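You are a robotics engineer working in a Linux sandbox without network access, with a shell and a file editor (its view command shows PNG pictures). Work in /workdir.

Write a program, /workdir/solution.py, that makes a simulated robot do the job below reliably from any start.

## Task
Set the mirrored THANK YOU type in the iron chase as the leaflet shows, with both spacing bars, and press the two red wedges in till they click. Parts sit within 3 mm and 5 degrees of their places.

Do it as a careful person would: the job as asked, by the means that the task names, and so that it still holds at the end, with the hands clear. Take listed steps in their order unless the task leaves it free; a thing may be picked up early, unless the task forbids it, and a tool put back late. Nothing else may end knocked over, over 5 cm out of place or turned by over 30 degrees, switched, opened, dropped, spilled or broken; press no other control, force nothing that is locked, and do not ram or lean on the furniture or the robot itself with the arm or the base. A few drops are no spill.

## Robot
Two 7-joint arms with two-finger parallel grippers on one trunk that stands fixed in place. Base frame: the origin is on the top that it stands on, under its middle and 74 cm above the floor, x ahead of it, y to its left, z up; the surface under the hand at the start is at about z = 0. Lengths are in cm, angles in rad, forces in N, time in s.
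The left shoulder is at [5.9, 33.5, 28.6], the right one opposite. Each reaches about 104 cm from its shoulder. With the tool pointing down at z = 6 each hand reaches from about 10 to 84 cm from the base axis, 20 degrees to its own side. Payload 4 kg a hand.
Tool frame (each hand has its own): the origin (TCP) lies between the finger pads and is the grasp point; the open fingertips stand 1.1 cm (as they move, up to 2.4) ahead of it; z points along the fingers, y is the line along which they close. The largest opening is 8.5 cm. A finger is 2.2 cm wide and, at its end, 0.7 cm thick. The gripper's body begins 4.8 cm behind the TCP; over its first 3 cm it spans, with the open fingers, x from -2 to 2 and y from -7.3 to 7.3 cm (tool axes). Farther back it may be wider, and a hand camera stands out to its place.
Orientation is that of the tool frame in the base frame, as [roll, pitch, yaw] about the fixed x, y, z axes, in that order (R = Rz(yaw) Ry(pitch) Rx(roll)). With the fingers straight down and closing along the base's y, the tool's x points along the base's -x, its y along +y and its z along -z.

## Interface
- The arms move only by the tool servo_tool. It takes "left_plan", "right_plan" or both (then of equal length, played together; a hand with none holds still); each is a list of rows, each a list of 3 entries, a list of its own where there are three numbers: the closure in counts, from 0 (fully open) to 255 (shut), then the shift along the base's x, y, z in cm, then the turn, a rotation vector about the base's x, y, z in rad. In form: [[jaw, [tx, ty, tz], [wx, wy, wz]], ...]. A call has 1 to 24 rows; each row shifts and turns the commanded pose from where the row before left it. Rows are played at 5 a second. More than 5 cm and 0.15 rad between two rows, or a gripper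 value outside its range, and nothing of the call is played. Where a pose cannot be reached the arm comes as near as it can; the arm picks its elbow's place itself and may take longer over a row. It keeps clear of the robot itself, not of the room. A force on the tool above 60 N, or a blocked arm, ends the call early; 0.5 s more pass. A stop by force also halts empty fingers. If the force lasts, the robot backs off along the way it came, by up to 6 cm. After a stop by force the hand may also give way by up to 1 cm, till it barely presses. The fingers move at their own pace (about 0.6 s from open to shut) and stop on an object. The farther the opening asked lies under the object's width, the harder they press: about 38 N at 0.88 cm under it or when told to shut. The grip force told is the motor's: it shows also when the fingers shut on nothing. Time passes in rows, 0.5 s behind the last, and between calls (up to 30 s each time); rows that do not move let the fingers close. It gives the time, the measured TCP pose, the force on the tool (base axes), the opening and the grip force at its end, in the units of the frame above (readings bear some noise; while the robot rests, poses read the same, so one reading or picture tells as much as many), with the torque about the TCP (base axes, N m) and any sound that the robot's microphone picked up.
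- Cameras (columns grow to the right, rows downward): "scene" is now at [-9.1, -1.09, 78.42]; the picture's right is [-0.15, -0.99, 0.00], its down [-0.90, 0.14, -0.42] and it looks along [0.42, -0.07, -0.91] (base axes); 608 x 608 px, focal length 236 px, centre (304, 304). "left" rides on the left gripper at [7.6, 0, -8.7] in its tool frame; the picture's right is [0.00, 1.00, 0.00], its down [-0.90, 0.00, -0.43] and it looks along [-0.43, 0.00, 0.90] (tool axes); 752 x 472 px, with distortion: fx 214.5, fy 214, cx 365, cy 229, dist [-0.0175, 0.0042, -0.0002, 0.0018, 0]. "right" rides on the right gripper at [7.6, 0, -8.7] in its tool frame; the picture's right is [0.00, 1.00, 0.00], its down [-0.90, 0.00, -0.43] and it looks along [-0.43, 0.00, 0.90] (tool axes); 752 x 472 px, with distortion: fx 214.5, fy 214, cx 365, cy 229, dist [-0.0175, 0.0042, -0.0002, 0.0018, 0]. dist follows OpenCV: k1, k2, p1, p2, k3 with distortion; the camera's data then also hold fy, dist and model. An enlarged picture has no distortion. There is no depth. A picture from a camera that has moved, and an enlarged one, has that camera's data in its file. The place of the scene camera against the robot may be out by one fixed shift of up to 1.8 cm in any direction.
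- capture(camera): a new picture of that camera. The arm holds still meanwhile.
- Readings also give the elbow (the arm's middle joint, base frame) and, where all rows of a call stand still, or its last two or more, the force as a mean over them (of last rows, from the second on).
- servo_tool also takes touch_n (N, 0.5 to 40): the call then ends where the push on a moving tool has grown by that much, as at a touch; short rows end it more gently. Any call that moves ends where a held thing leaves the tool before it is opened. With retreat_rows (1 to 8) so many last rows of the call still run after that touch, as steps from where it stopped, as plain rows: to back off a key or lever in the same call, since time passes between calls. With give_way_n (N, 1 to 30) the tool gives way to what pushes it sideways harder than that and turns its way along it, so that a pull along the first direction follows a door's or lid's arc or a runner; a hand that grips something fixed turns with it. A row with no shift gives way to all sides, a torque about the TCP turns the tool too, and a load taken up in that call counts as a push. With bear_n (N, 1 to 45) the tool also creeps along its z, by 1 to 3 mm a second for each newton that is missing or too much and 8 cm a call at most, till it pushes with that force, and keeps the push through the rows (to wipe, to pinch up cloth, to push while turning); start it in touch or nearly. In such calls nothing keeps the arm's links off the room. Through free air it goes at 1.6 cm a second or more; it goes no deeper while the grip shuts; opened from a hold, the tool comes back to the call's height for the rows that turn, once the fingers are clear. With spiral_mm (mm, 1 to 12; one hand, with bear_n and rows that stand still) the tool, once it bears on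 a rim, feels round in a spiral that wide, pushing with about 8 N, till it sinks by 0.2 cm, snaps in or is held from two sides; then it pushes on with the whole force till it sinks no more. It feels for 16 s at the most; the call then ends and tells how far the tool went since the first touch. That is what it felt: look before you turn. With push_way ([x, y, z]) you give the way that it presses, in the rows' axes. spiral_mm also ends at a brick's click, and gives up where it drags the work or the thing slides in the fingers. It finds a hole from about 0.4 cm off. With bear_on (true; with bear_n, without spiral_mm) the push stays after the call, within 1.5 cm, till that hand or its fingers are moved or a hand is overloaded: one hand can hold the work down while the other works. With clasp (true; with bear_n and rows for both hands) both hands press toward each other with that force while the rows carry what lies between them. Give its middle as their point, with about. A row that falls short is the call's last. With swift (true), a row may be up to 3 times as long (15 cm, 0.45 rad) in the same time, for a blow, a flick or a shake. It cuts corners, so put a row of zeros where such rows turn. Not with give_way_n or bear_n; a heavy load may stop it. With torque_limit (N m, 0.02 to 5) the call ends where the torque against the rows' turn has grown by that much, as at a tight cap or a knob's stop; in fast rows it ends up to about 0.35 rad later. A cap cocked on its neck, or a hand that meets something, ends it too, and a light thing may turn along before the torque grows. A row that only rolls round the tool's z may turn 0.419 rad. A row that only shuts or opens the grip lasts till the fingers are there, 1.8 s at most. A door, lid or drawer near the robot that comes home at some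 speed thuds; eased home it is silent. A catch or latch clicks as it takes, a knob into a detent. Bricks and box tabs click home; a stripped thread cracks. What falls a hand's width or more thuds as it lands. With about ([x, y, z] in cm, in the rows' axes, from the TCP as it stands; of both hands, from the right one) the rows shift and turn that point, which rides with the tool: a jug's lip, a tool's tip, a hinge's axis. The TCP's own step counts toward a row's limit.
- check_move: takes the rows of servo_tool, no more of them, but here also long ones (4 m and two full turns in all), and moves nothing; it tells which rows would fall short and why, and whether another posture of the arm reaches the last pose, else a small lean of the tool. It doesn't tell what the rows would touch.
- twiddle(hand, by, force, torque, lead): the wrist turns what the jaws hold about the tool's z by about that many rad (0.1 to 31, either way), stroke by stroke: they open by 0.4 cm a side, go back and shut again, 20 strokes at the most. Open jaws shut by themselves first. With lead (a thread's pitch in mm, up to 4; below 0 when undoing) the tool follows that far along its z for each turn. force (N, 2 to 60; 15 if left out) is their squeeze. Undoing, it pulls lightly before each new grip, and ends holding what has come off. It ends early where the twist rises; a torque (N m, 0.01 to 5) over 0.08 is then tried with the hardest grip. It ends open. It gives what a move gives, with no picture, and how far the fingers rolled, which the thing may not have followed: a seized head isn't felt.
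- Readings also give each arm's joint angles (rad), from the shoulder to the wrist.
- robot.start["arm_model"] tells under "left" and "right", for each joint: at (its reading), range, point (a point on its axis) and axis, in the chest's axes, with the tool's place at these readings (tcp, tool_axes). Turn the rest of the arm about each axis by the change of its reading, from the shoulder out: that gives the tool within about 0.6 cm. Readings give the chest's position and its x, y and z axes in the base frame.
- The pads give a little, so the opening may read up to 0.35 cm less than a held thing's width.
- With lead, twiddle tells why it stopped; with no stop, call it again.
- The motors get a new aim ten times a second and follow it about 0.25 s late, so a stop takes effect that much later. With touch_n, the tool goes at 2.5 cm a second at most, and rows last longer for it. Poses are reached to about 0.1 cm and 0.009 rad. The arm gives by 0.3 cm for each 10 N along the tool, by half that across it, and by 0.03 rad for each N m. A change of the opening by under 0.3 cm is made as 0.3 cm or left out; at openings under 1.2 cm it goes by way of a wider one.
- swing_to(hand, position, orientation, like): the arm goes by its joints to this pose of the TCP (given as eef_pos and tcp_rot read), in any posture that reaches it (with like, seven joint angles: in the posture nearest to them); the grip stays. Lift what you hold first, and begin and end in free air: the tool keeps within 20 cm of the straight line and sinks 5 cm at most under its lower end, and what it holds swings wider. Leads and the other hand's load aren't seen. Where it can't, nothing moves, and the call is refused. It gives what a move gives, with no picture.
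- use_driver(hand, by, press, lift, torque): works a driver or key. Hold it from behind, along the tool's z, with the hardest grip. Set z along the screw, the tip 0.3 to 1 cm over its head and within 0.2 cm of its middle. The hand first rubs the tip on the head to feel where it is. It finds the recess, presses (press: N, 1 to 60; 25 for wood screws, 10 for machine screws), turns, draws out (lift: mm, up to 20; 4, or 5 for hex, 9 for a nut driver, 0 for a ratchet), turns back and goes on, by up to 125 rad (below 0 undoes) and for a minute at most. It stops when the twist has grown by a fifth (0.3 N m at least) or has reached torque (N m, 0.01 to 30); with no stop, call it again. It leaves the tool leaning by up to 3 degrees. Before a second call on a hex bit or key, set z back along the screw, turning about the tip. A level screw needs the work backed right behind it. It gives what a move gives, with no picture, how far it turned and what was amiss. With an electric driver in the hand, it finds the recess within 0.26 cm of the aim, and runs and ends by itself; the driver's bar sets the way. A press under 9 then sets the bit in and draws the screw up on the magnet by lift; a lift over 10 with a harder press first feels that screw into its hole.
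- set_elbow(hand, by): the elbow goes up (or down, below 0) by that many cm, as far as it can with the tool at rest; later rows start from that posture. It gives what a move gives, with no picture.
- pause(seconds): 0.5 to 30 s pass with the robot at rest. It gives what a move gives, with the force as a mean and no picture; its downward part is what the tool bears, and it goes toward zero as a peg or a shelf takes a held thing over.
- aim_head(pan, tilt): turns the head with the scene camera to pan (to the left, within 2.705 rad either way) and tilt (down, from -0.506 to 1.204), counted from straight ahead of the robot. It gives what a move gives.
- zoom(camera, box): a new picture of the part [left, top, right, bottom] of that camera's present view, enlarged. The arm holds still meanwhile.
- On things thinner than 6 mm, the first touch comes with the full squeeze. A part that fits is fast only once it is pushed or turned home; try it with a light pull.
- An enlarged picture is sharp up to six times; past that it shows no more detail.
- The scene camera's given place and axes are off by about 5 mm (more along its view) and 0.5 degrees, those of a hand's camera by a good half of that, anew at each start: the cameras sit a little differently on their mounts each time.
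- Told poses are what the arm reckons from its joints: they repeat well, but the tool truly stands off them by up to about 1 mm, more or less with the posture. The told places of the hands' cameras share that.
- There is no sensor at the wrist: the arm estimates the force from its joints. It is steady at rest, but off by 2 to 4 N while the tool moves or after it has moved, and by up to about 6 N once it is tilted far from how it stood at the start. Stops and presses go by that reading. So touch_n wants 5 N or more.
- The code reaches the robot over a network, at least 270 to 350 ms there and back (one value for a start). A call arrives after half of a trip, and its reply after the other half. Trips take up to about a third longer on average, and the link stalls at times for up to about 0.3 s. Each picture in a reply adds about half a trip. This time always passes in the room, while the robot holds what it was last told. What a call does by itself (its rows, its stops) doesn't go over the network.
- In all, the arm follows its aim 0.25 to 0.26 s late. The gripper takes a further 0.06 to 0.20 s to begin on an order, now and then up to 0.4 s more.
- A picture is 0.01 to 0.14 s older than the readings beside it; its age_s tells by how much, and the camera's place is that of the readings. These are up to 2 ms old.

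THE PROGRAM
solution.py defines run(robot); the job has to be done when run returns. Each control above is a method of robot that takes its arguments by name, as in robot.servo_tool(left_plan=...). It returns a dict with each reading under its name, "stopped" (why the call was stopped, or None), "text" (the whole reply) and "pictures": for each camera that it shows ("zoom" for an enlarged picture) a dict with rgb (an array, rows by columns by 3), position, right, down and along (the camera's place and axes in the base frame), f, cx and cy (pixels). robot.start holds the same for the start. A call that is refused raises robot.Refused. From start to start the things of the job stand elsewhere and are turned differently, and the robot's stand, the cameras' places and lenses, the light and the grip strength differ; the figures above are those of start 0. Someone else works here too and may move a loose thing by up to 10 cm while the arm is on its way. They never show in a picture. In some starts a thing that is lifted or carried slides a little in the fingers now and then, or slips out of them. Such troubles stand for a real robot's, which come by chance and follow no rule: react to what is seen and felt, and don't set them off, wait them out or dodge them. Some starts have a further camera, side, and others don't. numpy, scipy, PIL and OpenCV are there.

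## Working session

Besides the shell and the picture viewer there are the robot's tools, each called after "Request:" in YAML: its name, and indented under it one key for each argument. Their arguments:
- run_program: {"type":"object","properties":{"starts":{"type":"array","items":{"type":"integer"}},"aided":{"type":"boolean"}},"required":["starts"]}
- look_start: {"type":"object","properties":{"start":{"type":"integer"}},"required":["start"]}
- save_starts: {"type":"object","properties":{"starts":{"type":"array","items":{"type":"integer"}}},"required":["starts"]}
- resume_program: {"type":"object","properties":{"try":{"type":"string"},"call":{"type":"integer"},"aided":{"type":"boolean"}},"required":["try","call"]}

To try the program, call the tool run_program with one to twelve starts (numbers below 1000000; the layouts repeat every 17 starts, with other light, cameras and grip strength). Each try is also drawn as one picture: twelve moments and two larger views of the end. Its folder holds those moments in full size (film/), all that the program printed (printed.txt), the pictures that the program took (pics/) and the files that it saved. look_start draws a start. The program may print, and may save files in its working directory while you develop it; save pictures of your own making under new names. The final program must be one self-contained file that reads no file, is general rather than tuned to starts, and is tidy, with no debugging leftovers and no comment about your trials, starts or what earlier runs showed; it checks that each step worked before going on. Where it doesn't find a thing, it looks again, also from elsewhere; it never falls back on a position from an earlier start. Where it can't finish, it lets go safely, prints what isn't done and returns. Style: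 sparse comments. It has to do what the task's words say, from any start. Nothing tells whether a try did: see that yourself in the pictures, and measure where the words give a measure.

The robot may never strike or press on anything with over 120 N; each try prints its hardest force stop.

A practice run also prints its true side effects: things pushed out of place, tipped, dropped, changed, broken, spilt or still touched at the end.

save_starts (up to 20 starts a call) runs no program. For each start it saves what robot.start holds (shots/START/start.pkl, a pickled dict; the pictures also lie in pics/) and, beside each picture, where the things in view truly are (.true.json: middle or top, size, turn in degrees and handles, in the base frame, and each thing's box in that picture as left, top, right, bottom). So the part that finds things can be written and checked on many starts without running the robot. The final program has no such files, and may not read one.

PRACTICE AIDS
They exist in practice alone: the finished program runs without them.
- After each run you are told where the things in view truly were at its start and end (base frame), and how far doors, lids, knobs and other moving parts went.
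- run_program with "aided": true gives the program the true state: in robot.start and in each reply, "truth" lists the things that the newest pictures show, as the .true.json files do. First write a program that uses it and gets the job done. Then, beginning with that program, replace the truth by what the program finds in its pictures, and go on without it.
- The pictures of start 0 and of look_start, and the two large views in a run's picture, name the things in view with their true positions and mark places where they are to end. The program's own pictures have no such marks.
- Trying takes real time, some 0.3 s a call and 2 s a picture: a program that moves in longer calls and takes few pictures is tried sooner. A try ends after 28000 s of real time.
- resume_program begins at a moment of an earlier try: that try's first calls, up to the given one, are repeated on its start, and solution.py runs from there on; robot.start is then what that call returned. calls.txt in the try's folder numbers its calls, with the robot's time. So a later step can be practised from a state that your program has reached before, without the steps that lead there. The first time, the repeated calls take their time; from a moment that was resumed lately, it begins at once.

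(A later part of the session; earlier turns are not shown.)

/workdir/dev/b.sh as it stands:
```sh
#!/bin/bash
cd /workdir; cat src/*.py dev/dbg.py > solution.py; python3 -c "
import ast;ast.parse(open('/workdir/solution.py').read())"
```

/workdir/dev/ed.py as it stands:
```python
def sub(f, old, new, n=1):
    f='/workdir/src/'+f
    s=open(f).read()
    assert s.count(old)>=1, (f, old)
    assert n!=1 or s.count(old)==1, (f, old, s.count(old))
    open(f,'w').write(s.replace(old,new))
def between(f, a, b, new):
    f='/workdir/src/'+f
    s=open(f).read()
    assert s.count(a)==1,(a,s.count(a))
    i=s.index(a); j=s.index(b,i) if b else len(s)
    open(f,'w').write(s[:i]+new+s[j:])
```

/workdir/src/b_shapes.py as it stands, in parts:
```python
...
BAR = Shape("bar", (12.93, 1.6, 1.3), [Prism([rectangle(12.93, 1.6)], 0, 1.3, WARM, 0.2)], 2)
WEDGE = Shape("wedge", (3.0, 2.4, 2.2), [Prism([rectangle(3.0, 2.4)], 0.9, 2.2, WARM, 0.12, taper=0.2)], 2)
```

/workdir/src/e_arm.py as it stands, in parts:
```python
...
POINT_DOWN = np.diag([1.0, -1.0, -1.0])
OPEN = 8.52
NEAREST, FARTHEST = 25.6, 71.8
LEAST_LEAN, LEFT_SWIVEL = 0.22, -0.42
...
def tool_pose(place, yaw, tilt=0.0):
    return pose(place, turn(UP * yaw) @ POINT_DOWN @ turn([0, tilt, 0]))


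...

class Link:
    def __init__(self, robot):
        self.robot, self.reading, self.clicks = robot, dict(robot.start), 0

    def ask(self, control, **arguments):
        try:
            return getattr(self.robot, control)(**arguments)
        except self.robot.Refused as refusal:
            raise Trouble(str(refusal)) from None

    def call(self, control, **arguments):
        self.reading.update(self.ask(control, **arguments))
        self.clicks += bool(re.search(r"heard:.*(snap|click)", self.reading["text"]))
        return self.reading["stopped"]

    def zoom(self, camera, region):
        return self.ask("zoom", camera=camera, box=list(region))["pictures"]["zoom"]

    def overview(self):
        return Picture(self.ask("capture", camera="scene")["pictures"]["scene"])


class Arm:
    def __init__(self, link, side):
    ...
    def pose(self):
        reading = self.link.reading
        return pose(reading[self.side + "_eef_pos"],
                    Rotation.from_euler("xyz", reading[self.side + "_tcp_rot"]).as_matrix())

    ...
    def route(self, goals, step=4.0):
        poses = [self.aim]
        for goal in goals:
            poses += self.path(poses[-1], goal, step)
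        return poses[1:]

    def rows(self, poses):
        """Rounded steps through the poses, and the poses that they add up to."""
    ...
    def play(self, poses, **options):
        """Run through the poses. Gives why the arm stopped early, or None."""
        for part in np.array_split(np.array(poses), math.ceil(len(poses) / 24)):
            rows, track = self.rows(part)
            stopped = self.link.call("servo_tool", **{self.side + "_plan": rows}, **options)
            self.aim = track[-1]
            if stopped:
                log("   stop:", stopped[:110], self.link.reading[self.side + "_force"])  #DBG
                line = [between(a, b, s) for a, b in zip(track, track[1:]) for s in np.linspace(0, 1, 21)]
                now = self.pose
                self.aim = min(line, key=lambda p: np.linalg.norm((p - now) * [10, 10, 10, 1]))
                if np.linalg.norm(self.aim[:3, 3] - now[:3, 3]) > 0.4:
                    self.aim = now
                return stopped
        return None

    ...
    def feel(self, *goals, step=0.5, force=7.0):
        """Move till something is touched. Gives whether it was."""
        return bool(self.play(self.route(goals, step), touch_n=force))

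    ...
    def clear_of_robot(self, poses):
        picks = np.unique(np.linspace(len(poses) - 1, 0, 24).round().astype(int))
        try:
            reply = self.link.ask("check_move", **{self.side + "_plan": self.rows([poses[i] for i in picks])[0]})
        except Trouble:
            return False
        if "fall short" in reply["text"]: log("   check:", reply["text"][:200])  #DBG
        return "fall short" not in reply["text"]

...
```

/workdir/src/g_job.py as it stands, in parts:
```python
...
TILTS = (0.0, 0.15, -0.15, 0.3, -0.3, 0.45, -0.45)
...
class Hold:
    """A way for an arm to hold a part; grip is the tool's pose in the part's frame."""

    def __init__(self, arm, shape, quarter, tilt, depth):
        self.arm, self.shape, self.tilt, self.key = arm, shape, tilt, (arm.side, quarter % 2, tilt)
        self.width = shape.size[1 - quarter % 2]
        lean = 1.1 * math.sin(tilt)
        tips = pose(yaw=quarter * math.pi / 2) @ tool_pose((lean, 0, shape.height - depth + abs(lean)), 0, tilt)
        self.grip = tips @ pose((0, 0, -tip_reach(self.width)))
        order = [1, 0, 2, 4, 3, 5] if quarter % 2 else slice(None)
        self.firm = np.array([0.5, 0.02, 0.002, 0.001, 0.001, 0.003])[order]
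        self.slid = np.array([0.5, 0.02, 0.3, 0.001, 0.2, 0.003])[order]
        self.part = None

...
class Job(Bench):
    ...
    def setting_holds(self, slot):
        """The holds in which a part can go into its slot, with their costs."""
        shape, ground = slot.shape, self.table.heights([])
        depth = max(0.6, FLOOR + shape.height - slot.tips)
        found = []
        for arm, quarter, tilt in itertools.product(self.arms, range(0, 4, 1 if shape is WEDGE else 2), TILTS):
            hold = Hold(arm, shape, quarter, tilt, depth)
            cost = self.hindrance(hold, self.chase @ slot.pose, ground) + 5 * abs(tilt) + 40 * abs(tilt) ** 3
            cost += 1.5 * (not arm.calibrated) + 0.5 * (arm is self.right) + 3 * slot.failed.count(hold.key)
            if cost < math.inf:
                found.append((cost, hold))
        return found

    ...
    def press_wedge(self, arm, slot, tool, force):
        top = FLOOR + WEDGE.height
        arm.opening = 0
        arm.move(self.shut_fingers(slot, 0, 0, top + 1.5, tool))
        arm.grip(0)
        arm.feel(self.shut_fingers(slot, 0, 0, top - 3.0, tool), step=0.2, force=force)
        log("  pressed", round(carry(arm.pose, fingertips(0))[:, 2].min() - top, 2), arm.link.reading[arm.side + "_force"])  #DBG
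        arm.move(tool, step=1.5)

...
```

```bash
cd /workdir && awk '$1>=222 && $1<=300' runs/017_start5/log.txt | grep -v "miss" | cut -c1-200; cat dev/show.py; ls runs/017_start5/pics | sed -n '60,110p' | tr '\n' ' '
```

```text
 223 361.8    SET H [0.02 0.02 0.01 yaw -0.0 tilt 0.1] 0.94
 223 361.8  PLAN T ('right', 0, -0.15) cost 1.4 [40.91 -30.56 0.00 yaw 61.5 tilt 0.0] 
 224 361.8~    go left [46.68 28.   42.  ] cost 0.0 top 42.0
 227 370.1~    elbow -11.1 by 1.0 [16.09, 22.52, 68.11] [ 0.87  0.34  1.14  1.25 -0.31  1.73  0.32]
 228 370.1~    go right [ 41.   -30.4    8.11] cost 3.0 top 42.0
 232 378.3~     id [ 40.91 -30.56] [('T', 0.74), ('star', 0.56), ('heart', 0.55), ('wedge', 0.64), ('bar', 0.3)] [('T', 0.99, 0.07), ('star', 0.51, 0.08), ('heart', 0.51, 0.09), ('wedge', 0.73, 0.09),
 232 378.3~   close T [40.74 -30.77 0.00 yaw 61.7 tilt 0.0] 0.99
 235 384.0~   width 3.41 3.4 dz 0.04
 236 384.0~    go right [ 12.38 -11.66   7.65] cost 0.0 top 7.7
 238 388.5    in hand [-0.06  0.03  0.  ] 0.79 free [0.04 0.04 0.1 ] [-0.    0.   -0.01] 0.9
 239 388.5    chase [16.26 -18.13 0.00 yaw 88.2 tilt 0.0] 0.79
 241 392.7~   leg [ 1.   -0.4   2.15] at [ 1.06 -0.46  2.18] [-0.7, 0.3, -0.7]
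 242 394.7~   leg [-0.22 -0.4   2.15] at [-0.1  -0.48  2.13] [0.2, 2.6, -1.7]
 243 396.9     stop: stopped in row 6 (right hand): the force on the tool changed by as much as was asked; the commanded pose now l [1.0, 2.7, 0.2]
 243 396.9    leg [-0.22 -0.4   0.92] at [-0.09 -0.42  1.4 ] [1.0, 2.7, 0.2]
 243 396.9  TROUBLE caught
 245 398.5~    go right [ 12.36 -11.17   7.65] cost 0.0 top 7.6
 247 400.3    in hand [-0.    0.01  0.  ] 0.78 free [0.1  0.01 0.1 ] [-0.  0. -0.] 0.99
 248 400.3~   chase [16.25 -18.12 -0.00 yaw 88.1 tilt 0.0] 0.71
 250 404.5~   leg [ 1.4  -0.4   2.15] at [ 1.35 -0.45  2.15] [1.3, 0.9, 1.6]
 251 406.8~   leg [-0.3  -0.4   2.15] at [-0.06 -0.42  2.2 ] [0.4, 5.7, -1.3]
 252 408.9     stop: stopped in row 6 (right hand): the force on the tool changed by as much as was asked; the commanded pose now l [0.7, 3.3, 1.4]
 252 408.9    leg [-0.3  -0.4   0.92] at [-0.03 -0.4   1.49] [0.7, 3.3, 1.4]
 252 408.9  TROUBLE caught
 254 410.7~    go right [ 12.36 -10.86   7.55] cost 0.0 top 7.5
 256 412.5~   in hand [0. 0. 0.] 0.94 free [0.01 0.   0.01] [ 0. -0. -0.] 0.94
 257 412.5~   chase [16.27 -18.15 -0.00 yaw 88.2 tilt 0.0] 0.78
 259 416.7~   leg [ 1.8  -0.4   2.15] at [ 1.85 -0.36  2.08] [0.6, 0.8, -1.1]
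 260 419.1~   leg [-0.38 -0.4   2.15] at [-0.06 -0.44  2.19] [-0.9, 6.4, -0.4]
 261 421.2     stop: stopped in row 6 (right hand): the force on the tool changed by as much as was asked; the commanded pose now l [-0.6, 1.6, 0.5]
 261 421.2    leg [-0.38 -0.4   0.92] at [-0.   -0.45  1.5 ] [-0.6, 1.6, 0.5]
 261 421.2  TROUBLE caught
 262 423.0  TROUBLE the T does not go in
 263 423.0~    go right [17.05 -3.87  7.55] cost 0.0 top 7.5
 265 425.7~   in hand [-0.  0. -0.] 0.96 free [-0.  0. -0.] [0. 0. 0.] 0.96
 268 432.2  PLAN T ('left', 0, 0.0) cost 0.0 [17.00 -4.00 0.00 yaw 88.1 tilt 0.0] 
 269 432.2~    go right [ 39.82 -56.16  42.  ] cost 0.0 top 42.0
 273 441.5~    elbow 8.1 by 30.0 [18.01, -33.71, 68.89] [ 0.01  0.28  0.87  1.25 -0.21  1.7   0.22]
 274 441.5~    go left [17.   -4.    7.97] cost 0.0 top 42.0
 276 445.7~    elbow -7.3 by -1.0 [8.81, 18.71, 68.09] [ 1.44  0.34  1.13  1.71 -0.31  1.29  0.5 ]
 278 448.6~     id [17. -4.] [('T', 0.77), ('star', 0.56), ('heart', 0.55), ('wedge', 0.64), ('bar', 0.3)] [('T', 0.85, 0.1), ('star', 0.47, 0.11), ('heart', 0.46, 0.09), ('wedge', 0.53, 0.12)]
 278 448.6~   close T [17.10 -3.77 0.00 yaw 87.9 tilt 0.0] 0.85
 281 454.0~   width 3.41 3.4 dz -0.01
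 282 454.0~    go left [ 12.28 -11.79   7.46] cost 0.0 top 7.5
 284 456.6~   in hand [-0.02  0.02  0.  ] 0.97 free [-0.07  0.01  0.08] [ 0.   -0.01 -0.01] 0.98
 285 456.6~   chase [16.33 -18.21 -0.00 yaw 88.0 tilt 0.0] 0.93
 287 460.7~   leg [ 1.   -0.4   2.15] at [ 0.95 -0.4   2.19] [1.4, 1.5, 2.6]
 288 462.7~   leg [-0.22 -0.4   2.15] at [-0.05 -0.41  2.14] [-0.9, 5.7, 1.7]
 289 464.8~   leg [-0.22 -0.4   0.92] at [-0.09 -0.44  0.99] [-0.4, 5.8, 3.6]
 290 466.6~   leg [0.   0.05 0.92] at [-0.02  0.    0.89] [0.8, 2.5, -0.3]
 291 466.6~   in hand [ 0.01 -0.    0.  ] 0.96 free [ 0.08  0.   -0.04] [ 0.   -0.02 -0.  ] 0.96
 291 466.6~   seat [-0.01 0.00 0.09 yaw -0.2 tilt 0.1] [0.89 0.89 0.89 0.89]
 295 472.0    SET T [0.01 -0.09 0.00 yaw 0.3 tilt 0.0] 0.94
 295 472.0  PLAN bar ('left', 0, 0.0) cost 0.0 [29.41 15.25 0.00 yaw -152.0 tilt 0.0] 
 296 472.0~    go left [29.41 15.25  7.63] cost 0.0 top 11.1
 300 481.1~    elbow -17.9 by 2.8 [11.7, 11.39, 64.3] [ 1.35  0.55  0.96  2.34 -0.81  0.63 -0.26]
from P import *
# show.py run cols scale call...
r=sys.argv[1]; F=fits(r) if os.path.exists(rundir(r)+'/fits.pkl') else []; ims=[]
for c in map(int,sys.argv[4:]):
    ds=[d for d in F if d['call']==c]
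    ims.append(overlay(r,max(ds,key=lambda d:d['support'] or 0)) if ds else cv2.imread(picfile(r,c)))
mont(ims,int(sys.argv[2]),'/workdir/t.png',float(sys.argv[3]))
033_zoom.png 055_zoom.json 055_zoom.png 056_zoom.json 056_zoom.png 057_zoom.json 057_zoom.png 058_zoom.json 058_zoom.png 059_zoom.json 059_zoom.png 060_zoom.json 060_zoom.png 062_zoom.json 062_zoom.png 063_zoom.json 063_zoom.png 064_zoom.json 064_zoom.png 065_scene.json 065_scene.png 069_zoom.json 069_zoom.png 071_zoom.json 071_zoom.png 072_zoom.json 072_zoom.png 082_zoom.json 082_zoom.png 107_zoom.json 107_zoom.png 116_zoom.json 116_zoom.png 124_zoom.json 124_zoom.png 130_zoom.json 130_zoom.png 138_zoom.json 138_zoom.png 139_zoom.json 139_zoom.png 144_zoom.json 144_zoom.png 148_zoom.json 148_zoom.png 157_zoom.json 157_zoom.png 168_zoom.json 168_zoom.png 176_zoom.json 176_zoom.png 
```

```bash
cd /workdir/dev && python3 show.py 017_start5 2 1.0 238 239 247 256
```

```text
(no output)
```

View /workdir/t.png

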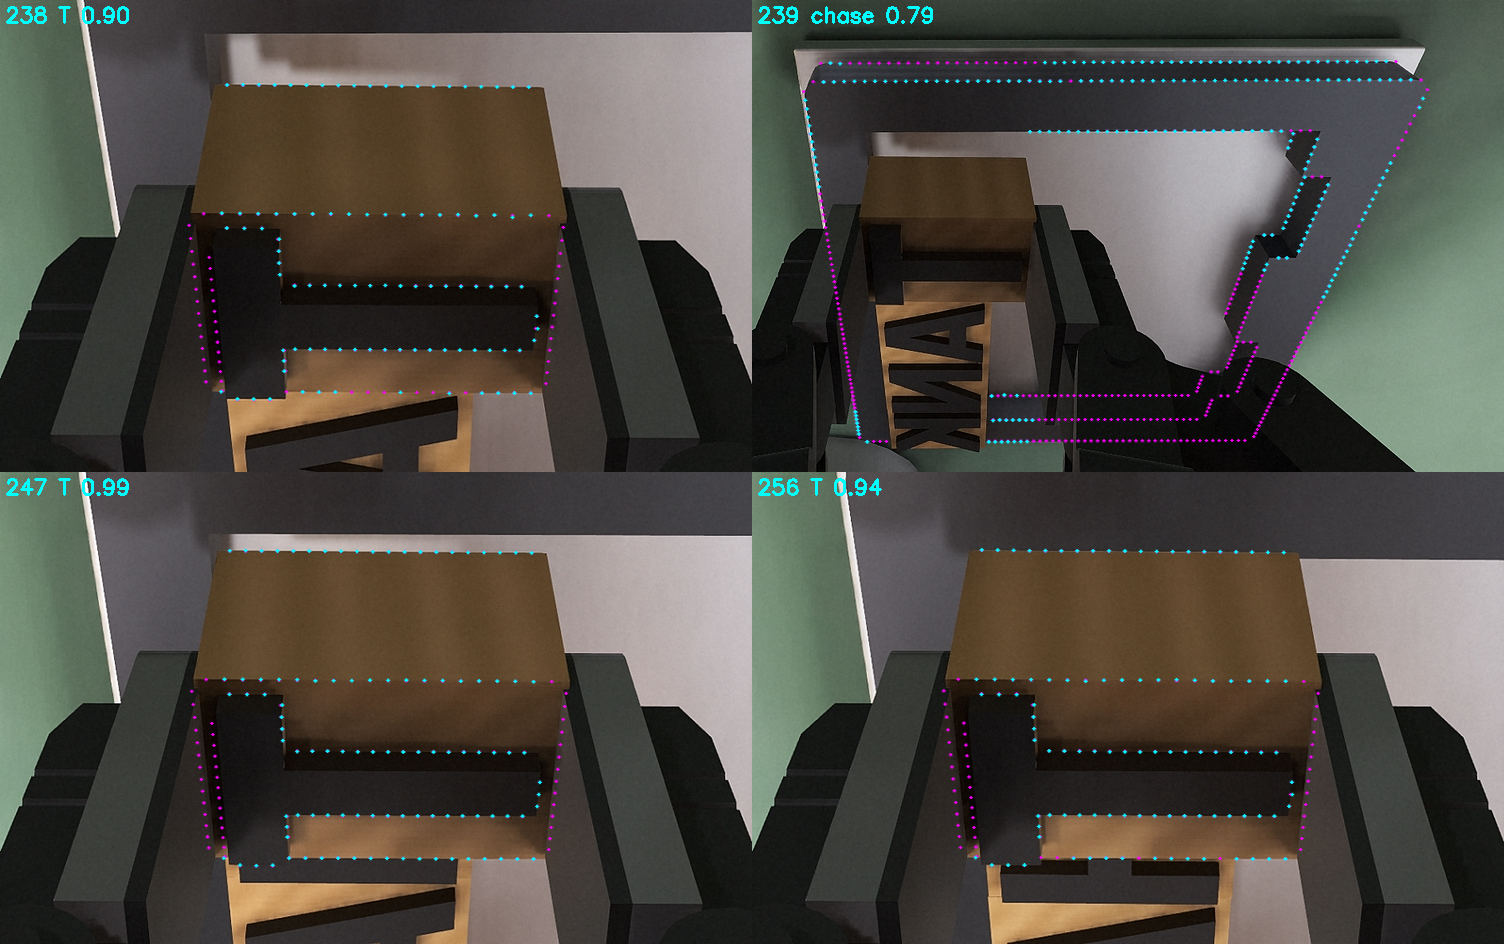

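```bash
cd /workdir && rm -rf src_bak2 && cp -r src src_bak2 && cd dev && python3 - <<'E'
from ed import *
sub('g_job.py','def __init__(self, arm, shape, quarter, tilt, depth):','def __init__(self, arm, shape, quarter, tilt, depth, aside=0.0):')
sub('g_job.py','''        tips = pose(yaw=quarter * math.pi / 2) @ tool_pose((lean, 0, shape.height - depth + abs(lean)), 0, tilt)
''','''        tips = pose((aside, 0, 0), yaw=quarter * math.pi / 2) @ tool_pose((lean, 0, shape.height - depth + abs(lean)), 0, tilt)
''')
sub('g_job.py','''        found = []
        for arm, quarter, tilt in itertools.product(self.arms, range(0, 4, 1 if shape is WEDGE else 2), TILTS):
            hold = Hold(arm, shape, quarter, tilt, depth)
''','''        aside = 0.0 if shape in (BAR, WEDGE) else 0.25  # keeps the fingers off the block set before
        found = []
        for arm, quarter, tilt in itertools.product(self.arms, range(0, 4, 1 if shape is WEDGE else 2), TILTS):
            hold = Hold(arm, shape, quarter, tilt, depth, aside)
''')
sub('g_job.py','top - 3.0, tool), step=0.2,','top - 3.0, tool), step=0.22,')
sub('e_arm.py','''        return bool(self.play(self.route(goals, step), touch_n=force))''','''        return bool(self.play(thinned(self.route(goals, step)), touch_n=force))''')
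sub('e_arm.py','''        picks = np.unique(np.linspace(len(poses) - 1, 0, 24).round().astype(int))
        try:
            reply = self.link.ask("check_move", **{self.side + "_plan": self.rows([poses[i] for i in picks])[0]})''','''        try:
            reply = self.link.ask("check_move", **{self.side + "_plan": self.rows(thinned(poses))[0]})''')
sub('e_arm.py','''class Link:''','''def thinned(poses):
    """As many of the poses as fit into one call."""
    return [poses[i] for i in np.unique(np.linspace(len(poses) - 1, 0, MOST_ROWS).round().astype(int))]


class Link:''')
sub('e_arm.py','math.ceil(len(poses) / 24)','math.ceil(len(poses) / MOST_ROWS)')
sub('e_arm.py','OPEN = 8.52\n','OPEN, MOST_ROWS = 8.52, 24\n')
E
cd .. && dev/b.sh
```

```text
(no output)
```

Request:
run_program:
  starts: [34,35,36,37,38,40,43,46,47,48,49,50]

```text
start 34: the program ran to its end; ended at 838 s after 537 calls; force stops 0; side effects: none; picture: runs/018_start34/film.png
truly, at the start (base frame, cm): iron chase middle [33.9, -4.0, 0.9], turned 180.0 degrees; letter t block middle [13.8, -3.9, 1.2], turned 67.0 degrees; letter h block middle [23.3, 11.8, 1.2], turned -14.0 degrees; letter a block middle [16.3, -20.6, 1.2], turned -99.0 degrees; letter n block middle [33.0, 16.2, 1.2], turned -32.0 degrees; letter k block middle [21.4, 24.6, 1.2], turned -148.0 degrees; star block middle [27.2, 20.4, 1.2], turned -167.0 degrees; letter y block middle [21.0, -15.4, 1.2], turned -172.0 degrees; letter o block middle [17.9, 30.4, 1.2], turned 47.0 degrees; letter u block middle [45.8, -30.0, 1.2], turned -119.0 degrees; heart block middle [38.2, -21.0, 1.2], turned -176.0 degrees; spacing bar middle [41.1, 16.7, 0.7], turned -88.0 degrees; spacing bar middle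 [47.2, 17.4, 0.7], turned -100.0 degrees; red wedge middle [29.7, -29.1, 1.1], turned 3.0 degrees; red wedge middle [46.8, -2.6, 1.1], turned -40.0 degrees; stamp handle middle [48.0, -39.0, 3.8], turned 90.0 degrees
truly, at the end (base frame, cm): iron chase middle [33.9, -4.0, 0.9], turned 180.0 degrees; letter t block middle [28.7, -8.6, 2.0], turned 180.0 degrees; letter h block middle [31.2, -8.6, 2.0], turned 0.0 degrees; letter a block middle [33.9, -8.6, 2.0], turned 180.0 degrees; letter n block middle [36.6, -8.6, 2.0], turned 180.0 degrees; letter k block middle [39.2, -8.6, 2.0], turned 180.0 degrees; star block middle [28.7, -3.6, 2.0], turned 180.0 degrees; letter y block middle [31.3, -3.6, 2.0], turned 180.0 degrees; letter o block middle [34.1, -3.6, 2.0], turned 180.0 degrees; letter u block middle [36.6, -3.6, 2.0], turned 180.0 degrees; heart block middle [39.1, -3.6, 2.0], turned 180.0 degrees; spacing bar middle [33.9, -6.1, 1.5], turned 0.0 degrees; spacing bar middle [33.9, -1.1, 1.5], turned 0.0 degrees; red wedge middle [37.4, 1.0, 1.9], turned 0.0 degrees; red wedge middle [30.4, 1.0, 1.9], turned 180.0 degrees; stamp handle middle [42.0, -50.0, 3.8], turned 90.0 degrees
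The type is set and both wedges have clicked.
 838.1  END []

start 35: the program ran to its end; ended at 611 s after 423 calls; force stops 0; side effects: none; picture: runs/018_start35/film.png
truly, at the start (base frame, cm): iron chase middle [31.5, -2.8, 0.9], turned -92.0 degrees; letter t block middle [15.2, -24.8, 1.2], turned -26.0 degrees; letter h block middle [14.0, 7.9, 1.2], turned -7.0 degrees; letter a block middle [41.5, -16.8, 1.2], turned -57.0 degrees; letter n block middle [31.9, 9.3, 1.2], turned 88.0 degrees; letter k block middle [39.7, 24.8, 1.2], turned -18.0 degrees; star block middle [30.4, 26.7, 1.2], turned -89.0 degrees; letter y block middle [39.0, -23.8, 1.2], turned 179.0 degrees; letter o block middle [40.6, 15.7, 1.2], turned 81.0 degrees; letter u block middle [28.2, -16.2, 1.2], turned -85.0 degrees; heart block middle [13.5, -5.4, 1.2], turned 18.0 degrees; spacing bar middle [29.5, 17.0, 0.7], turned -149.0 degrees; spacing bar middle [47.5, -4.6, 0.7], turned 57.0 degrees; red wedge middle [32.3, -28.6, 1.1], turned -26.0 degrees; red wedge middle [46.5, -25.4, 1.1], turned 19.0 degrees; leaflet middle [63.4, -4.5, 13.3], turned -90.0 degrees
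truly, at the end (base frame, cm): iron chase middle [31.5, -2.8, 0.9], turned -92.0 degrees; letter t block middle [35.9, -8.2, 2.0], turned -92.0 degrees; letter h block middle [36.0, -5.7, 2.0], turned -92.0 degrees; letter a block middle [36.1, -3.0, 2.0], turned -92.0 degrees; letter n block middle [36.2, -0.2, 2.0], turned 88.0 degrees; letter k block middle [36.3, 2.3, 2.0], turned -92.0 degrees; star block middle [30.9, -7.9, 2.0], turned -92.0 degrees; letter y block middle [31.0, -5.3, 2.0], turned -92.0 degrees; letter o block middle [31.1, -2.6, 2.0], turned 88.0 degrees; letter u block middle [31.2, 0.0, 2.0], turned -92.0 degrees; heart block middle [31.3, 2.5, 2.0], turned -92.0 degrees; spacing bar middle [33.6, -2.8, 1.5], turned 88.0 degrees; spacing bar middle [28.6, -2.7, 1.5], turned 88.0 degrees; red wedge middle [26.6, 1.0, 1.9], turned -93.0 degrees; red wedge middle [26.3, -6.0, 1.9], turned 87.0 degrees; stamp handle middle [42.0, -50.0, 3.8], turned 90.0 degrees
The type is set and both wedges have clicked.
 610.6  END []

start 36: the program ran to its end; ended at 734 s after 493 calls; force stops 0; side effects: none; picture: runs/018_start36/film.png
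truly, at the start (base frame, cm): iron chase middle [33.1, 53.3, 0.9], turned -92.0 degrees; letter t block middle [37.5, 35.9, 1.2], turned 174.0 degrees; letter h block middle [6.4, 78.6, 1.2], turned 12.0 degrees; letter a block middle [34.1, 67.3, 1.2], turned 113.0 degrees; letter n block middle [30.2, 73.4, 1.2], turned 133.0 degrees; letter k block middle [40.9, 70.5, 1.2], turned 84.0 degrees; star block middle [23.8, 74.0, 1.2], turned 174.0 degrees; letter y block middle [19.1, 34.9, 1.2], turned 1.0 degrees; letter o block middle [39.5, 75.7, 1.2], turned -104.0 degrees; letter u block middle [43.7, 37.7, 1.2], turned 150.0 degrees; heart block middle [14.6, 48.5, 1.2], turned 142.0 degrees; spacing bar middle [28.5, 83.7, 0.7], turned -18.0 degrees; spacing bar middle [46.8, 58.9, 0.7], turned -115.0 degrees; red wedge middle [45.4, 26.8, 1.1], turned -153.0 degrees; red wedge middle [29.7, 35.8, 1.1], turned 0.0 degrees; stamp handle middle [42.0, 10.0, 3.8], turned 90.0 degrees
truly, at the end (base frame, cm): iron chase middle [33.1, 53.3, 0.9], turned -92.0 degrees; letter t block middle [37.5, 47.8, 2.0], turned -92.0 degrees; letter h block middle [37.6, 50.3, 2.0], turned 88.0 degrees; letter a block middle [37.7, 53.0, 2.0], turned -92.0 degrees; letter n block middle [37.8, 55.8, 2.0], turned 88.0 degrees; letter k block middle [37.9, 58.3, 2.0], turned -92.0 degrees; star block middle [32.5, 48.1, 2.0], turned -92.0 degrees; letter y block middle [32.6, 50.7, 2.0], turned -92.0 degrees; letter o block middle [32.7, 53.4, 2.0], turned -92.0 degrees; letter u block middle [32.8, 56.0, 2.0], turned -92.0 degrees; heart block middle [32.9, 58.5, 2.0], turned -92.0 degrees; spacing bar middle [35.2, 53.1, 1.5], turned 88.0 degrees; spacing bar middle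 [30.2, 53.4, 1.5], turned -92.0 degrees; red wedge middle [27.9, 50.0, 1.9], turned 88.0 degrees; red wedge middle [28.2, 57.0, 1.9], turned 88.0 degrees; label feeder middle [43.1, -60.5, 3.8], turned -90.0 degrees
The type is set and both wedges have clicked.
 734.1  END []

start 37: the program ran to its end; ended at 630 s after 418 calls; force stops 0; side effects: none; picture: runs/018_start37/film.png
truly, at the start (base frame, cm): iron chase middle [31.1, 56.4, 0.9], turned -90.0 degrees; letter t block middle [34.2, 28.3, 1.2], turned 113.0 degrees; letter h block middle [36.7, 43.7, 1.2], turned -14.0 degrees; letter a block middle [41.2, 33.9, 1.2], turned 166.0 degrees; letter n block middle [39.9, 74.3, 1.2], turned -46.0 degrees; letter k block middle [31.3, 81.3, 1.2], turned 159.0 degrees; star block middle [16.0, 71.9, 1.2], turned -9.0 degrees; letter y block middle [16.4, 54.4, 1.2], turned -102.0 degrees; letter o block middle [38.4, 84.0, 1.2], turned 48.0 degrees; letter u block middle [16.3, 64.0, 1.2], turned -54.0 degrees; heart block middle [26.8, 75.0, 1.2], turned -74.0 degrees; spacing bar middle [52.7, 82.5, 0.7], turned -12.0 degrees; spacing bar middle [43.6, 50.1, 0.7], turned -93.0 degrees; red wedge middle [43.7, 63.8, 1.1], turned 77.0 degrees; red wedge middle [24.8, 37.6, 1.1], turned -163.0 degrees; stamp handle middle [48.0, 10.0, 3.8], turned 90.0 degrees
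truly, at the end (base frame, cm): iron chase middle [31.1, 56.4, 0.9], turned -90.0 degrees; letter t block middle [35.7, 51.1, 2.0], turned -90.0 degrees; letter h block middle [35.7, 53.6, 2.0], turned 90.0 degrees; letter a block middle [35.7, 56.3, 2.0], turned -90.0 degrees; letter n block middle [35.7, 59.1, 2.0], turned -90.0 degrees; letter k block middle [35.7, 61.6, 2.0], turned -90.0 degrees; star block middle [30.7, 51.2, 2.0], turned -90.0 degrees; letter y block middle [30.7, 53.8, 2.0], turned -90.0 degrees; letter o block middle [30.7, 56.5, 2.0], turned 90.0 degrees; letter u block middle [30.7, 59.1, 2.0], turned -90.0 degrees; heart block middle [30.7, 61.6, 2.0], turned -90.0 degrees; spacing bar middle [28.2, 56.4, 1.5], turned 90.0 degrees; spacing bar middle [33.2, 56.4, 1.5], turned -90.0 degrees; red wedge middle [26.1, 59.9, 1.9], turned 90.0 degrees; red wedge middle [26.0, 52.9, 1.9], turned -90.0 degrees; label feeder middle [43.1, -60.5, 3.8], turned -90.0 degrees
The type is set and both wedges have clicked.
 629.7  END []

start 38: the program ran to its end; ended at 905 s after 560 calls; force stops 0; side effects: none; picture: runs/018_start38/film.png
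truly, at the start (base frame, cm): iron chase middle [33.2, -4.5, 0.9], turned -90.0 degrees; letter t block middle [31.6, 9.8, 1.2], turned -120.0 degrees; letter h block middle [28.9, 28.7, 1.2], turned -170.0 degrees; letter a block middle [11.6, -20.6, 1.2], turned 134.0 degrees; letter n block middle [47.8, -12.3, 1.2], turned -162.0 degrees; letter k block middle [20.1, 17.8, 1.2], turned -1.0 degrees; star block middle [22.0, 8.6, 1.2], turned 136.0 degrees; letter y block middle [42.8, -21.8, 1.2], turned -43.0 degrees; letter o block middle [44.0, 9.6, 1.2], turned 33.0 degrees; letter u block middle [16.1, -6.0, 1.2], turned 133.0 degrees; heart block middle [15.2, -11.5, 1.2], turned 71.0 degrees; spacing bar middle [12.2, 4.8, 0.7], turned -91.0 degrees; spacing bar middle [43.3, 17.2, 0.7], turned 158.0 degrees; red wedge middle [48.3, 1.4, 1.1], turned 61.0 degrees; red wedge middle [31.5, -19.2, 1.1], turned -172.0 degrees; stamp handle middle [48.0, -39.0, 3.8], turned 90.0 degrees
truly, at the end (base frame, cm): iron chase middle [33.2, -5.0, 0.9], turned -87.0 degrees; letter t block middle [38.0, -10.1, 2.0], turned -87.0 degrees; letter h block middle [37.9, -7.6, 2.0], turned -87.0 degrees; letter a block middle [37.8, -4.9, 2.0], turned -87.0 degrees; letter n block middle [37.7, -2.1, 2.0], turned -87.0 degrees; letter k block middle [37.6, 0.4, 2.0], turned -87.0 degrees; star block middle [33.0, -10.3, 2.0], turned -87.0 degrees; letter y block middle [32.9, -7.6, 2.0], turned -87.0 degrees; letter o block middle [32.8, -4.9, 2.0], turned 93.0 degrees; letter u block middle [32.7, -2.4, 2.0], turned -87.0 degrees; heart block middle [32.6, 0.2, 2.0], turned -87.0 degrees; spacing bar middle [35.3, -5.0, 1.5], turned -87.0 degrees; spacing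 bar middle [30.3, -5.2, 1.5], turned 93.0 degrees; red wedge middle [28.3, -8.8, 1.9], turned -87.0 degrees; red wedge middle [28.0, -1.8, 1.9], turned 93.0 degrees; stamp handle middle [42.0, -50.0, 3.8], turned 90.0 degrees
The type is set and both wedges have clicked.
 904.8  END []

start 40: the program ran to its end; ended at 843 s after 524 calls; force stops 0; side effects: none; picture: runs/018_start40/film.png
truly, at the start (base frame, cm): iron chase middle [30.8, 26.0, 0.9], turned -78.0 degrees; letter t block middle [42.4, -0.4, 1.2], turned 159.0 degrees; letter h block middle [28.3, 52.2, 1.2], turned 99.0 degrees; letter a block middle [17.7, 15.7, 1.2], turned 93.0 degrees; letter n block middle [45.9, 28.6, 1.2], turned -8.0 degrees; star block middle [39.2, 61.2, 1.2], turned -131.0 degrees; letter y block middle [28.0, 40.1, 1.2], turned -102.0 degrees; letter o block middle [18.5, 40.9, 1.2], turned 99.0 degrees; letter u block middle [39.9, 9.1, 1.2], turned -10.0 degrees; heart block middle [25.5, 46.8, 1.2], turned 104.0 degrees; spacing bar middle [34.4, 47.5, 0.7], turned -82.0 degrees; spacing bar middle [57.7, 51.5, 0.7], turned 89.0 degrees; red wedge middle [35.3, 2.9, 1.1], turned 168.0 degrees; red wedge middle [45.7, 10.2, 1.1], turned -72.0 degrees; stamp handle middle [42.0, -9.0, 3.8], turned 90.0 degrees; stamp handle middle [48.0, -9.0, 3.8], turned 90.0 degrees
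truly, at the end (base frame, cm): iron chase middle [30.8, 26.0, 0.9], turned -78.0 degrees; letter t block middle [36.5, 21.8, 2.0], turned -78.0 degrees; letter h block middle [35.9, 24.2, 2.0], turned -78.0 degrees; letter a block middle [35.3, 26.9, 2.0], turned -78.0 degrees; letter n block middle [34.8, 29.6, 2.0], turned 102.0 degrees; letter k block middle [34.2, 32.1, 2.0], turned -78.0 degrees; star block middle [31.5, 20.8, 2.0], turned -78.0 degrees; letter y block middle [31.0, 23.4, 2.0], turned -78.0 degrees; letter o block middle [30.4, 26.0, 2.0], turned 102.0 degrees; letter u block middle [29.9, 28.5, 2.0], turned -78.0 degrees; heart block middle [29.3, 31.0, 2.0], turned -78.0 degrees; spacing bar middle [32.9, 26.4, 1.5], turned 102.0 degrees; spacing bar middle [28.0, 25.4, 1.5], turned -78.0 degrees; red wedge middle [25.2, 28.3, 1.9], turned 103.0 degrees; red wedge middle [26.6, 21.5, 1.9], turned -77.0 degrees; carousel wheel middle [39.5, -54.5, 1.2], turned -70.0 degrees
The type is set and both wedges have clicked.
 842.9  END []

start 43: the program ran to its end; ended at 706 s after 470 calls; force stops 0; side effects: none; picture: runs/018_start43/film.png
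truly, at the start (base frame, cm): iron chase middle [33.5, 47.1, 0.9], turned -96.0 degrees; letter t block middle [42.4, 18.8, 1.2], turned -150.0 degrees; letter h block middle [11.0, 55.3, 1.2], turned -70.0 degrees; letter a block middle [28.5, 33.9, 1.2], turned 123.0 degrees; letter n block middle [57.6, 73.1, 1.2], turned -55.0 degrees; letter k block middle [17.3, 48.3, 1.2], turned -157.0 degrees; star block middle [42.9, 72.0, 1.2], turned -99.0 degrees; letter y block middle [41.7, 29.6, 1.2], turned 152.0 degrees; letter o block middle [27.0, 60.0, 1.2], turned 71.0 degrees; letter u block middle [49.1, 31.1, 1.2], turned 35.0 degrees; heart block middle [48.3, 42.1, 1.2], turned -50.0 degrees; spacing bar middle [22.1, 69.8, 0.7], turned 147.0 degrees; spacing bar middle [48.7, 63.0, 0.7], turned 87.0 degrees; red wedge middle [25.2, 24.1, 1.1], turned 90.0 degrees; red wedge middle [15.4, 36.6, 1.1], turned -98.0 degrees; stamp handle middle [42.0, 5.5, 3.8], turned 90.0 degrees
truly, at the end (base frame, cm): iron chase middle [33.5, 47.1, 0.9], turned -96.0 degrees; letter t block middle [37.6, 41.3, 2.0], turned -96.0 degrees; letter h block middle [37.8, 43.8, 2.0], turned -96.0 degrees; letter a block middle [38.1, 46.5, 2.0], turned -96.0 degrees; letter n block middle [38.4, 49.3, 2.0], turned -96.0 degrees; letter k block middle [38.6, 51.9, 2.0], turned -96.0 degrees; star block middle [32.6, 42.0, 2.0], turned -96.0 degrees; letter y block middle [32.9, 44.6, 2.0], turned -96.0 degrees; letter o block middle [33.1, 47.3, 2.0], turned 84.0 degrees; letter u block middle [33.4, 49.8, 2.0], turned -96.0 degrees; heart block middle [33.7, 52.3, 2.0], turned -96.0 degrees; spacing bar middle [35.6, 46.9, 1.5], turned 84.0 degrees; spacing bar middle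 [30.6, 47.4, 1.5], turned 84.0 degrees; red wedge middle [28.9, 51.1, 1.9], turned 85.0 degrees; red wedge middle [28.1, 44.1, 1.9], turned 84.0 degrees; label feeder middle [43.1, -70.5, 3.8], turned -90.0 degrees
The type is set and both wedges have clicked.
 706.2  END []

start 46: the program ran to its end; ended at 818 s after 527 calls; force stops 0; side effects: none; picture: runs/018_start46/film.png
truly, at the start (base frame, cm): iron chase middle [34.0, -3.2, 0.9], turned -95.0 degrees; letter t block middle [20.4, 0.0, 1.2], turned -30.0 degrees; letter h block middle [18.7, 14.4, 1.2], turned -146.0 degrees; letter a block middle [16.4, -11.1, 1.2], turned -59.0 degrees; letter n block middle [10.5, 17.3, 1.2], turned 76.0 degrees; letter k block middle [20.1, 29.3, 1.2], turned 109.0 degrees; star block middle [32.5, -17.3, 1.2], turned -9.0 degrees; letter y block middle [47.3, -10.0, 1.2], turned -124.0 degrees; letter o block middle [31.7, 14.1, 1.2], turned -55.0 degrees; letter u block middle [26.3, -18.5, 1.2], turned 60.0 degrees; heart block middle [42.2, 16.1, 1.2], turned 153.0 degrees; spacing bar middle [25.8, 21.2, 0.7], turned -100.0 degrees; spacing bar middle [46.5, 27.7, 0.7], turned -55.0 degrees; red wedge middle [19.6, -29.6, 1.1], turned 9.0 degrees; red wedge middle [19.6, -19.2, 1.1], turned 11.0 degrees; stamp handle middle [48.0, -39.0, 3.8], turned 90.0 degrees
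truly, at the end (base frame, cm): iron chase middle [34.0, -3.2, 0.9], turned -95.0 degrees; letter t block middle [38.1, -8.8, 2.0], turned -95.0 degrees; letter h block middle [38.3, -6.3, 2.0], turned -95.0 degrees; letter a block middle [38.5, -3.6, 2.0], turned -95.0 degrees; letter n block middle [38.8, -0.9, 2.0], turned 85.0 degrees; letter k block middle [39.0, 1.7, 2.0], turned -95.0 degrees; star block middle [33.1, -8.2, 2.0], turned -95.0 degrees; letter y block middle [33.3, -5.6, 2.0], turned -95.0 degrees; letter o block middle [33.5, -2.9, 2.0], turned -95.0 degrees; letter u block middle [33.8, -0.4, 2.0], turned -95.0 degrees; heart block middle [34.1, 2.1, 2.0], turned -95.0 degrees; spacing bar middle [31.0, -2.8, 1.5], turned -95.0 degrees; spacing bar middle [36.1, -3.4, 1.5], turned -95.0 degrees; red wedge middle [29.3, 0.8, 1.9], turned -96.0 degrees; red wedge middle [28.6, -6.2, 1.9], turned -95.0 degrees; stamp handle middle [42.0, -50.0, 3.8], turned 90.0 degrees
The type is set and both wedges have clicked.
 818.2  END []

start 47: the program ran to its end; ended at 797 s after 503 calls; force stops 0; side effects: none; picture: runs/018_start47/film.png
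truly, at the start (base frame, cm): iron chase middle [33.5, 3.2, 0.9], turned -97.0 degrees; letter t block middle [47.3, -11.4, 1.2], turned -156.0 degrees; letter h block middle [49.7, 10.1, 1.2], turned 133.0 degrees; letter a block middle [41.7, -11.8, 1.2], turned 24.0 degrees; letter n block middle [22.5, 16.9, 1.2], turned -22.0 degrees; letter k block middle [38.1, 20.9, 1.2], turned -15.0 degrees; star block middle [20.2, 8.6, 1.2], turned 161.0 degrees; letter y block middle [29.0, -11.6, 1.2], turned 47.0 degrees; letter o block middle [25.4, 28.1, 1.2], turned 34.0 degrees; letter u block middle [41.7, -22.0, 1.2], turned 9.0 degrees; heart block middle [20.0, -11.3, 1.2], turned -144.0 degrees; spacing bar middle [34.1, 38.4, 0.7], turned -166.0 degrees; spacing bar middle [45.7, 20.5, 0.7], turned -96.0 degrees; red wedge middle [51.4, -19.5, 1.1], turned -23.0 degrees; red wedge middle [35.6, -16.4, 1.1], turned -133.0 degrees; leaflet middle [63.4, 5.5, 13.3], turned -90.0 degrees
truly, at the end (base frame, cm): iron chase middle [33.5, 3.2, 0.9], turned -97.0 degrees; letter t block middle [37.4, -2.6, 2.0], turned -97.0 degrees; letter h block middle [37.7, -0.1, 2.0], turned 83.0 degrees; letter a block middle [38.0, 2.6, 2.0], turned -97.0 degrees; letter n block middle [38.4, 5.3, 2.0], turned -97.0 degrees; letter k block middle [38.7, 7.9, 2.0], turned -97.0 degrees; star block middle [32.4, -1.8, 2.0], turned -97.0 degrees; letter y block middle [32.7, 0.8, 2.0], turned -97.0 degrees; letter o block middle [33.1, 3.5, 2.0], turned 83.0 degrees; letter u block middle [33.4, 6.0, 2.0], turned -97.0 degrees; heart block middle [33.7, 8.5, 2.0], turned -97.0 degrees; spacing bar middle [30.6, 3.5, 1.5], turned 83.0 degrees; spacing bar middle [35.5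, 3.0, 1.5], turned -97.0 degrees; red wedge middle [28.0, 0.4, 1.9], turned 83.0 degrees; red wedge middle [28.9, 7.3, 1.9], turned -97.0 degrees; leaflet middle [63.4, -54.5, 13.3], turned -90.0 degrees
The type is set and both wedges have clicked.
 796.5  END []

start 48: the program ran to its end; ended at 897 s after 560 calls; force stops 0; side effects: none; picture: runs/018_start48/film.png
truly, at the start (base frame, cm): iron chase middle [28.2, 45.5, 0.9], turned -90.0 degrees; letter t block middle [26.3, 22.4, 1.2], turned -104.0 degrees; letter h block middle [30.1, 68.7, 1.2], turned 38.0 degrees; letter a block middle [15.1, 33.0, 1.2], turned -147.0 degrees; letter n block middle [18.2, 80.1, 1.2], turned 136.0 degrees; letter k block middle [37.0, 80.0, 1.2], turned -20.0 degrees; star block middle [32.0, 62.6, 1.2], turned -172.0 degrees; letter y block middle [37.1, 64.8, 1.2], turned 148.0 degrees; letter o block middle [10.0, 48.9, 1.2], turned 42.0 degrees; letter u block middle [40.8, 45.6, 1.2], turned 144.0 degrees; heart block middle [14.1, 58.7, 1.2], turned -15.0 degrees; spacing bar middle [46.5, 71.1, 0.7], turned 145.0 degrees; spacing bar middle [19.3, 67.2, 0.7], turned -151.0 degrees; red wedge middle [16.4, 40.4, 1.1], turned 134.0 degrees; red wedge middle [42.5, 63.0, 1.1], turned -80.0 degrees; stamp handle middle [37.0, 5.5, 3.8], turned 90.0 degrees
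truly, at the end (base frame, cm): iron chase middle [28.2, 45.5, 0.9], turned -90.0 degrees; letter t block middle [32.8, 40.3, 2.0], turned -90.0 degrees; letter h block middle [32.8, 42.8, 2.0], turned 90.0 degrees; letter a block middle [32.8, 45.5, 2.0], turned -90.0 degrees; letter n block middle [32.8, 48.2, 2.0], turned 90.0 degrees; letter k block middle [32.8, 50.8, 2.0], turned -90.0 degrees; star block middle [27.8, 40.3, 2.0], turned -90.0 degrees; letter y block middle [27.8, 43.0, 2.0], turned -90.0 degrees; letter o block middle [27.8, 45.7, 2.0], turned 90.0 degrees; letter u block middle [27.8, 48.2, 2.0], turned -90.0 degrees; heart block middle [27.8, 50.7, 2.0], turned -90.0 degrees; spacing bar middle [30.3, 45.5, 1.5], turned -90.0 degrees; spacing bar middle [25.3, 45.5, 1.5], turned -90.0 degrees; red wedge middle [23.2, 42.0, 1.9], turned 90.0 degrees; red wedge middle [23.2, 49.0, 1.9], turned 90.0 degrees; label feeder middle [38.1, -70.5, 3.8], turned -90.0 degrees
The type is set and both wedges have clicked.
 896.6  END []

start 49: the program ran to its end; ended at 1138 s after 734 calls; force stops 0; side effects: none; picture: runs/018_start49/film.png
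truly, at the start (base frame, cm): iron chase middle [29.6, -1.5, 0.9], turned -97.0 degrees; letter t block middle [22.5, -27.4, 1.2], turned -101.0 degrees; letter h block middle [42.1, -9.1, 1.2], turned -172.0 degrees; letter a block middle [13.7, -14.0, 1.2], turned -150.0 degrees; letter n block middle [16.3, 11.3, 1.2], turned -72.0 degrees; letter k block middle [41.0, 21.9, 1.2], turned -105.0 degrees; star block middle [43.2, 6.2, 1.2], turned 47.0 degrees; letter y block middle [22.6, 13.9, 1.2], turned -87.0 degrees; letter o block middle [35.3, 30.3, 1.2], turned 79.0 degrees; letter u block middle [39.7, -16.7, 1.2], turned -176.0 degrees; heart block middle [16.7, -1.0, 1.2], turned 82.0 degrees; spacing bar middle [24.1, 28.1, 0.7], turned -153.0 degrees; spacing bar middle [38.1, 14.4, 0.7], turned -25.0 degrees; red wedge middle [20.4, -20.9, 1.1], turned -68.0 degrees; red wedge middle [26.7, -16.2, 1.1], turned 157.0 degrees; stamp handle middle [43.0, -34.0, 3.8], turned 90.0 degrees
truly, at the end (base frame, cm): iron chase middle [29.6, -1.5, 0.9], turned -97.0 degrees; letter t block middle [33.6, -7.3, 2.0], turned -97.0 degrees; letter h block middle [33.9, -4.8, 2.0], turned -97.0 degrees; letter a block middle [34.2, -2.1, 2.0], turned -97.0 degrees; letter n block middle [34.5, 0.6, 2.0], turned -97.0 degrees; letter k block middle [34.8, 3.2, 2.0], turned -97.0 degrees; star block middle [28.6, -6.6, 2.0], turned -97.0 degrees; letter y block middle [28.9, -4.0, 2.0], turned -97.0 degrees; letter o block middle [29.2, -1.3, 2.0], turned -97.0 degrees; letter u block middle [29.5, 1.2, 2.0], turned -97.0 degrees; heart block middle [29.8, 3.7, 2.0], turned -97.0 degrees; spacing bar middle [26.7, -1.1, 1.5], turned -97.0 degrees; spacing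 bar middle [31.7, -1.8, 1.5], turned -97.0 degrees; red wedge middle [17.3, 4.2, 1.1], turned -98.0 degrees; red wedge middle [25.0, 2.6, 2.0], turned 83.0 degrees; leaflet middle [58.4, -59.5, 13.3], turned -90.0 degrees
Stopped: the wedge does not go in.
Not set: wedge, wedge.
1138.3  END ['wedge', 'wedge']

start 50: the program ran to its end; ended at 795 s after 512 calls; force stops 0; side effects: none; picture: runs/018_start50/film.png
truly, at the start (base frame, cm): iron chase middle [19.1, -6.6, 0.9], turned -9.0 degrees; letter t block middle [28.5, -22.7, 1.2], turned -46.0 degrees; letter h block middle [39.3, -15.4, 1.2], turned -123.0 degrees; letter a block middle [49.5, -16.9, 1.2], turned 136.0 degrees; letter n block middle [13.5, 26.2, 1.2], turned -40.0 degrees; letter k block middle [39.9, 6.5, 1.2], turned 104.0 degrees; star block middle [32.7, 20.8, 1.2], turned -40.0 degrees; letter y block middle [23.0, -27.3, 1.2], turned -9.0 degrees; letter o block middle [46.1, 30.4, 1.2], turned 64.0 degrees; letter u block middle [20.7, -21.3, 1.2], turned 0.0 degrees; heart block middle [32.0, 6.9, 1.2], turned -173.0 degrees; spacing bar middle [38.8, 22.4, 0.7], turned 96.0 degrees; spacing bar middle [48.1, 12.2, 0.7], turned 112.0 degrees; red wedge middle [39.4, -5.3, 1.1], turned -118.0 degrees; red wedge middle [45.7, -3.5, 1.1], turned -58.0 degrees; stamp handle middle [42.0, -39.0, 3.8], turned 90.0 degrees
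truly, at the end (base frame, cm): iron chase middle [19.1, -6.6, 0.9], turned -9.0 degrees; letter t block middle [25.0, -2.9, 2.0], turned -9.0 degrees; letter h block middle [22.6, -2.5, 2.0], turned 171.0 degrees; letter a block middle [19.9, -2.1, 2.0], turned -9.0 degrees; letter n block middle [17.2, -1.6, 2.0], turned -9.0 degrees; letter k block middle [14.6, -1.2, 2.0], turned -9.0 degrees; star block middle [24.2, -7.9, 2.0], turned -9.0 degrees; letter y block middle [21.6, -7.4, 2.0], turned -9.0 degrees; letter o block middle [18.9, -7.0, 2.0], turned -9.0 degrees; letter u block middle [16.4, -6.6, 2.0], turned -9.0 degrees; heart block middle [13.9, -6.2, 2.0], turned -9.0 degrees; spacing bar middle [19.5, -4.6, 1.5], turned -9.0 degrees; spacing bar middle [18.6, -9.5, 1.5], turned 171.0 degrees; red wedge middle [14.8, -11.0, 1.9], turned -9.0 degrees; red wedge middle [21.7, -12.2, 1.9], turned -9.0 degrees; stamp handle middle [42.0, -50.0, 3.8], turned 90.0 degrees
The type is set and both wedges have clicked.
 794.8  END []
```

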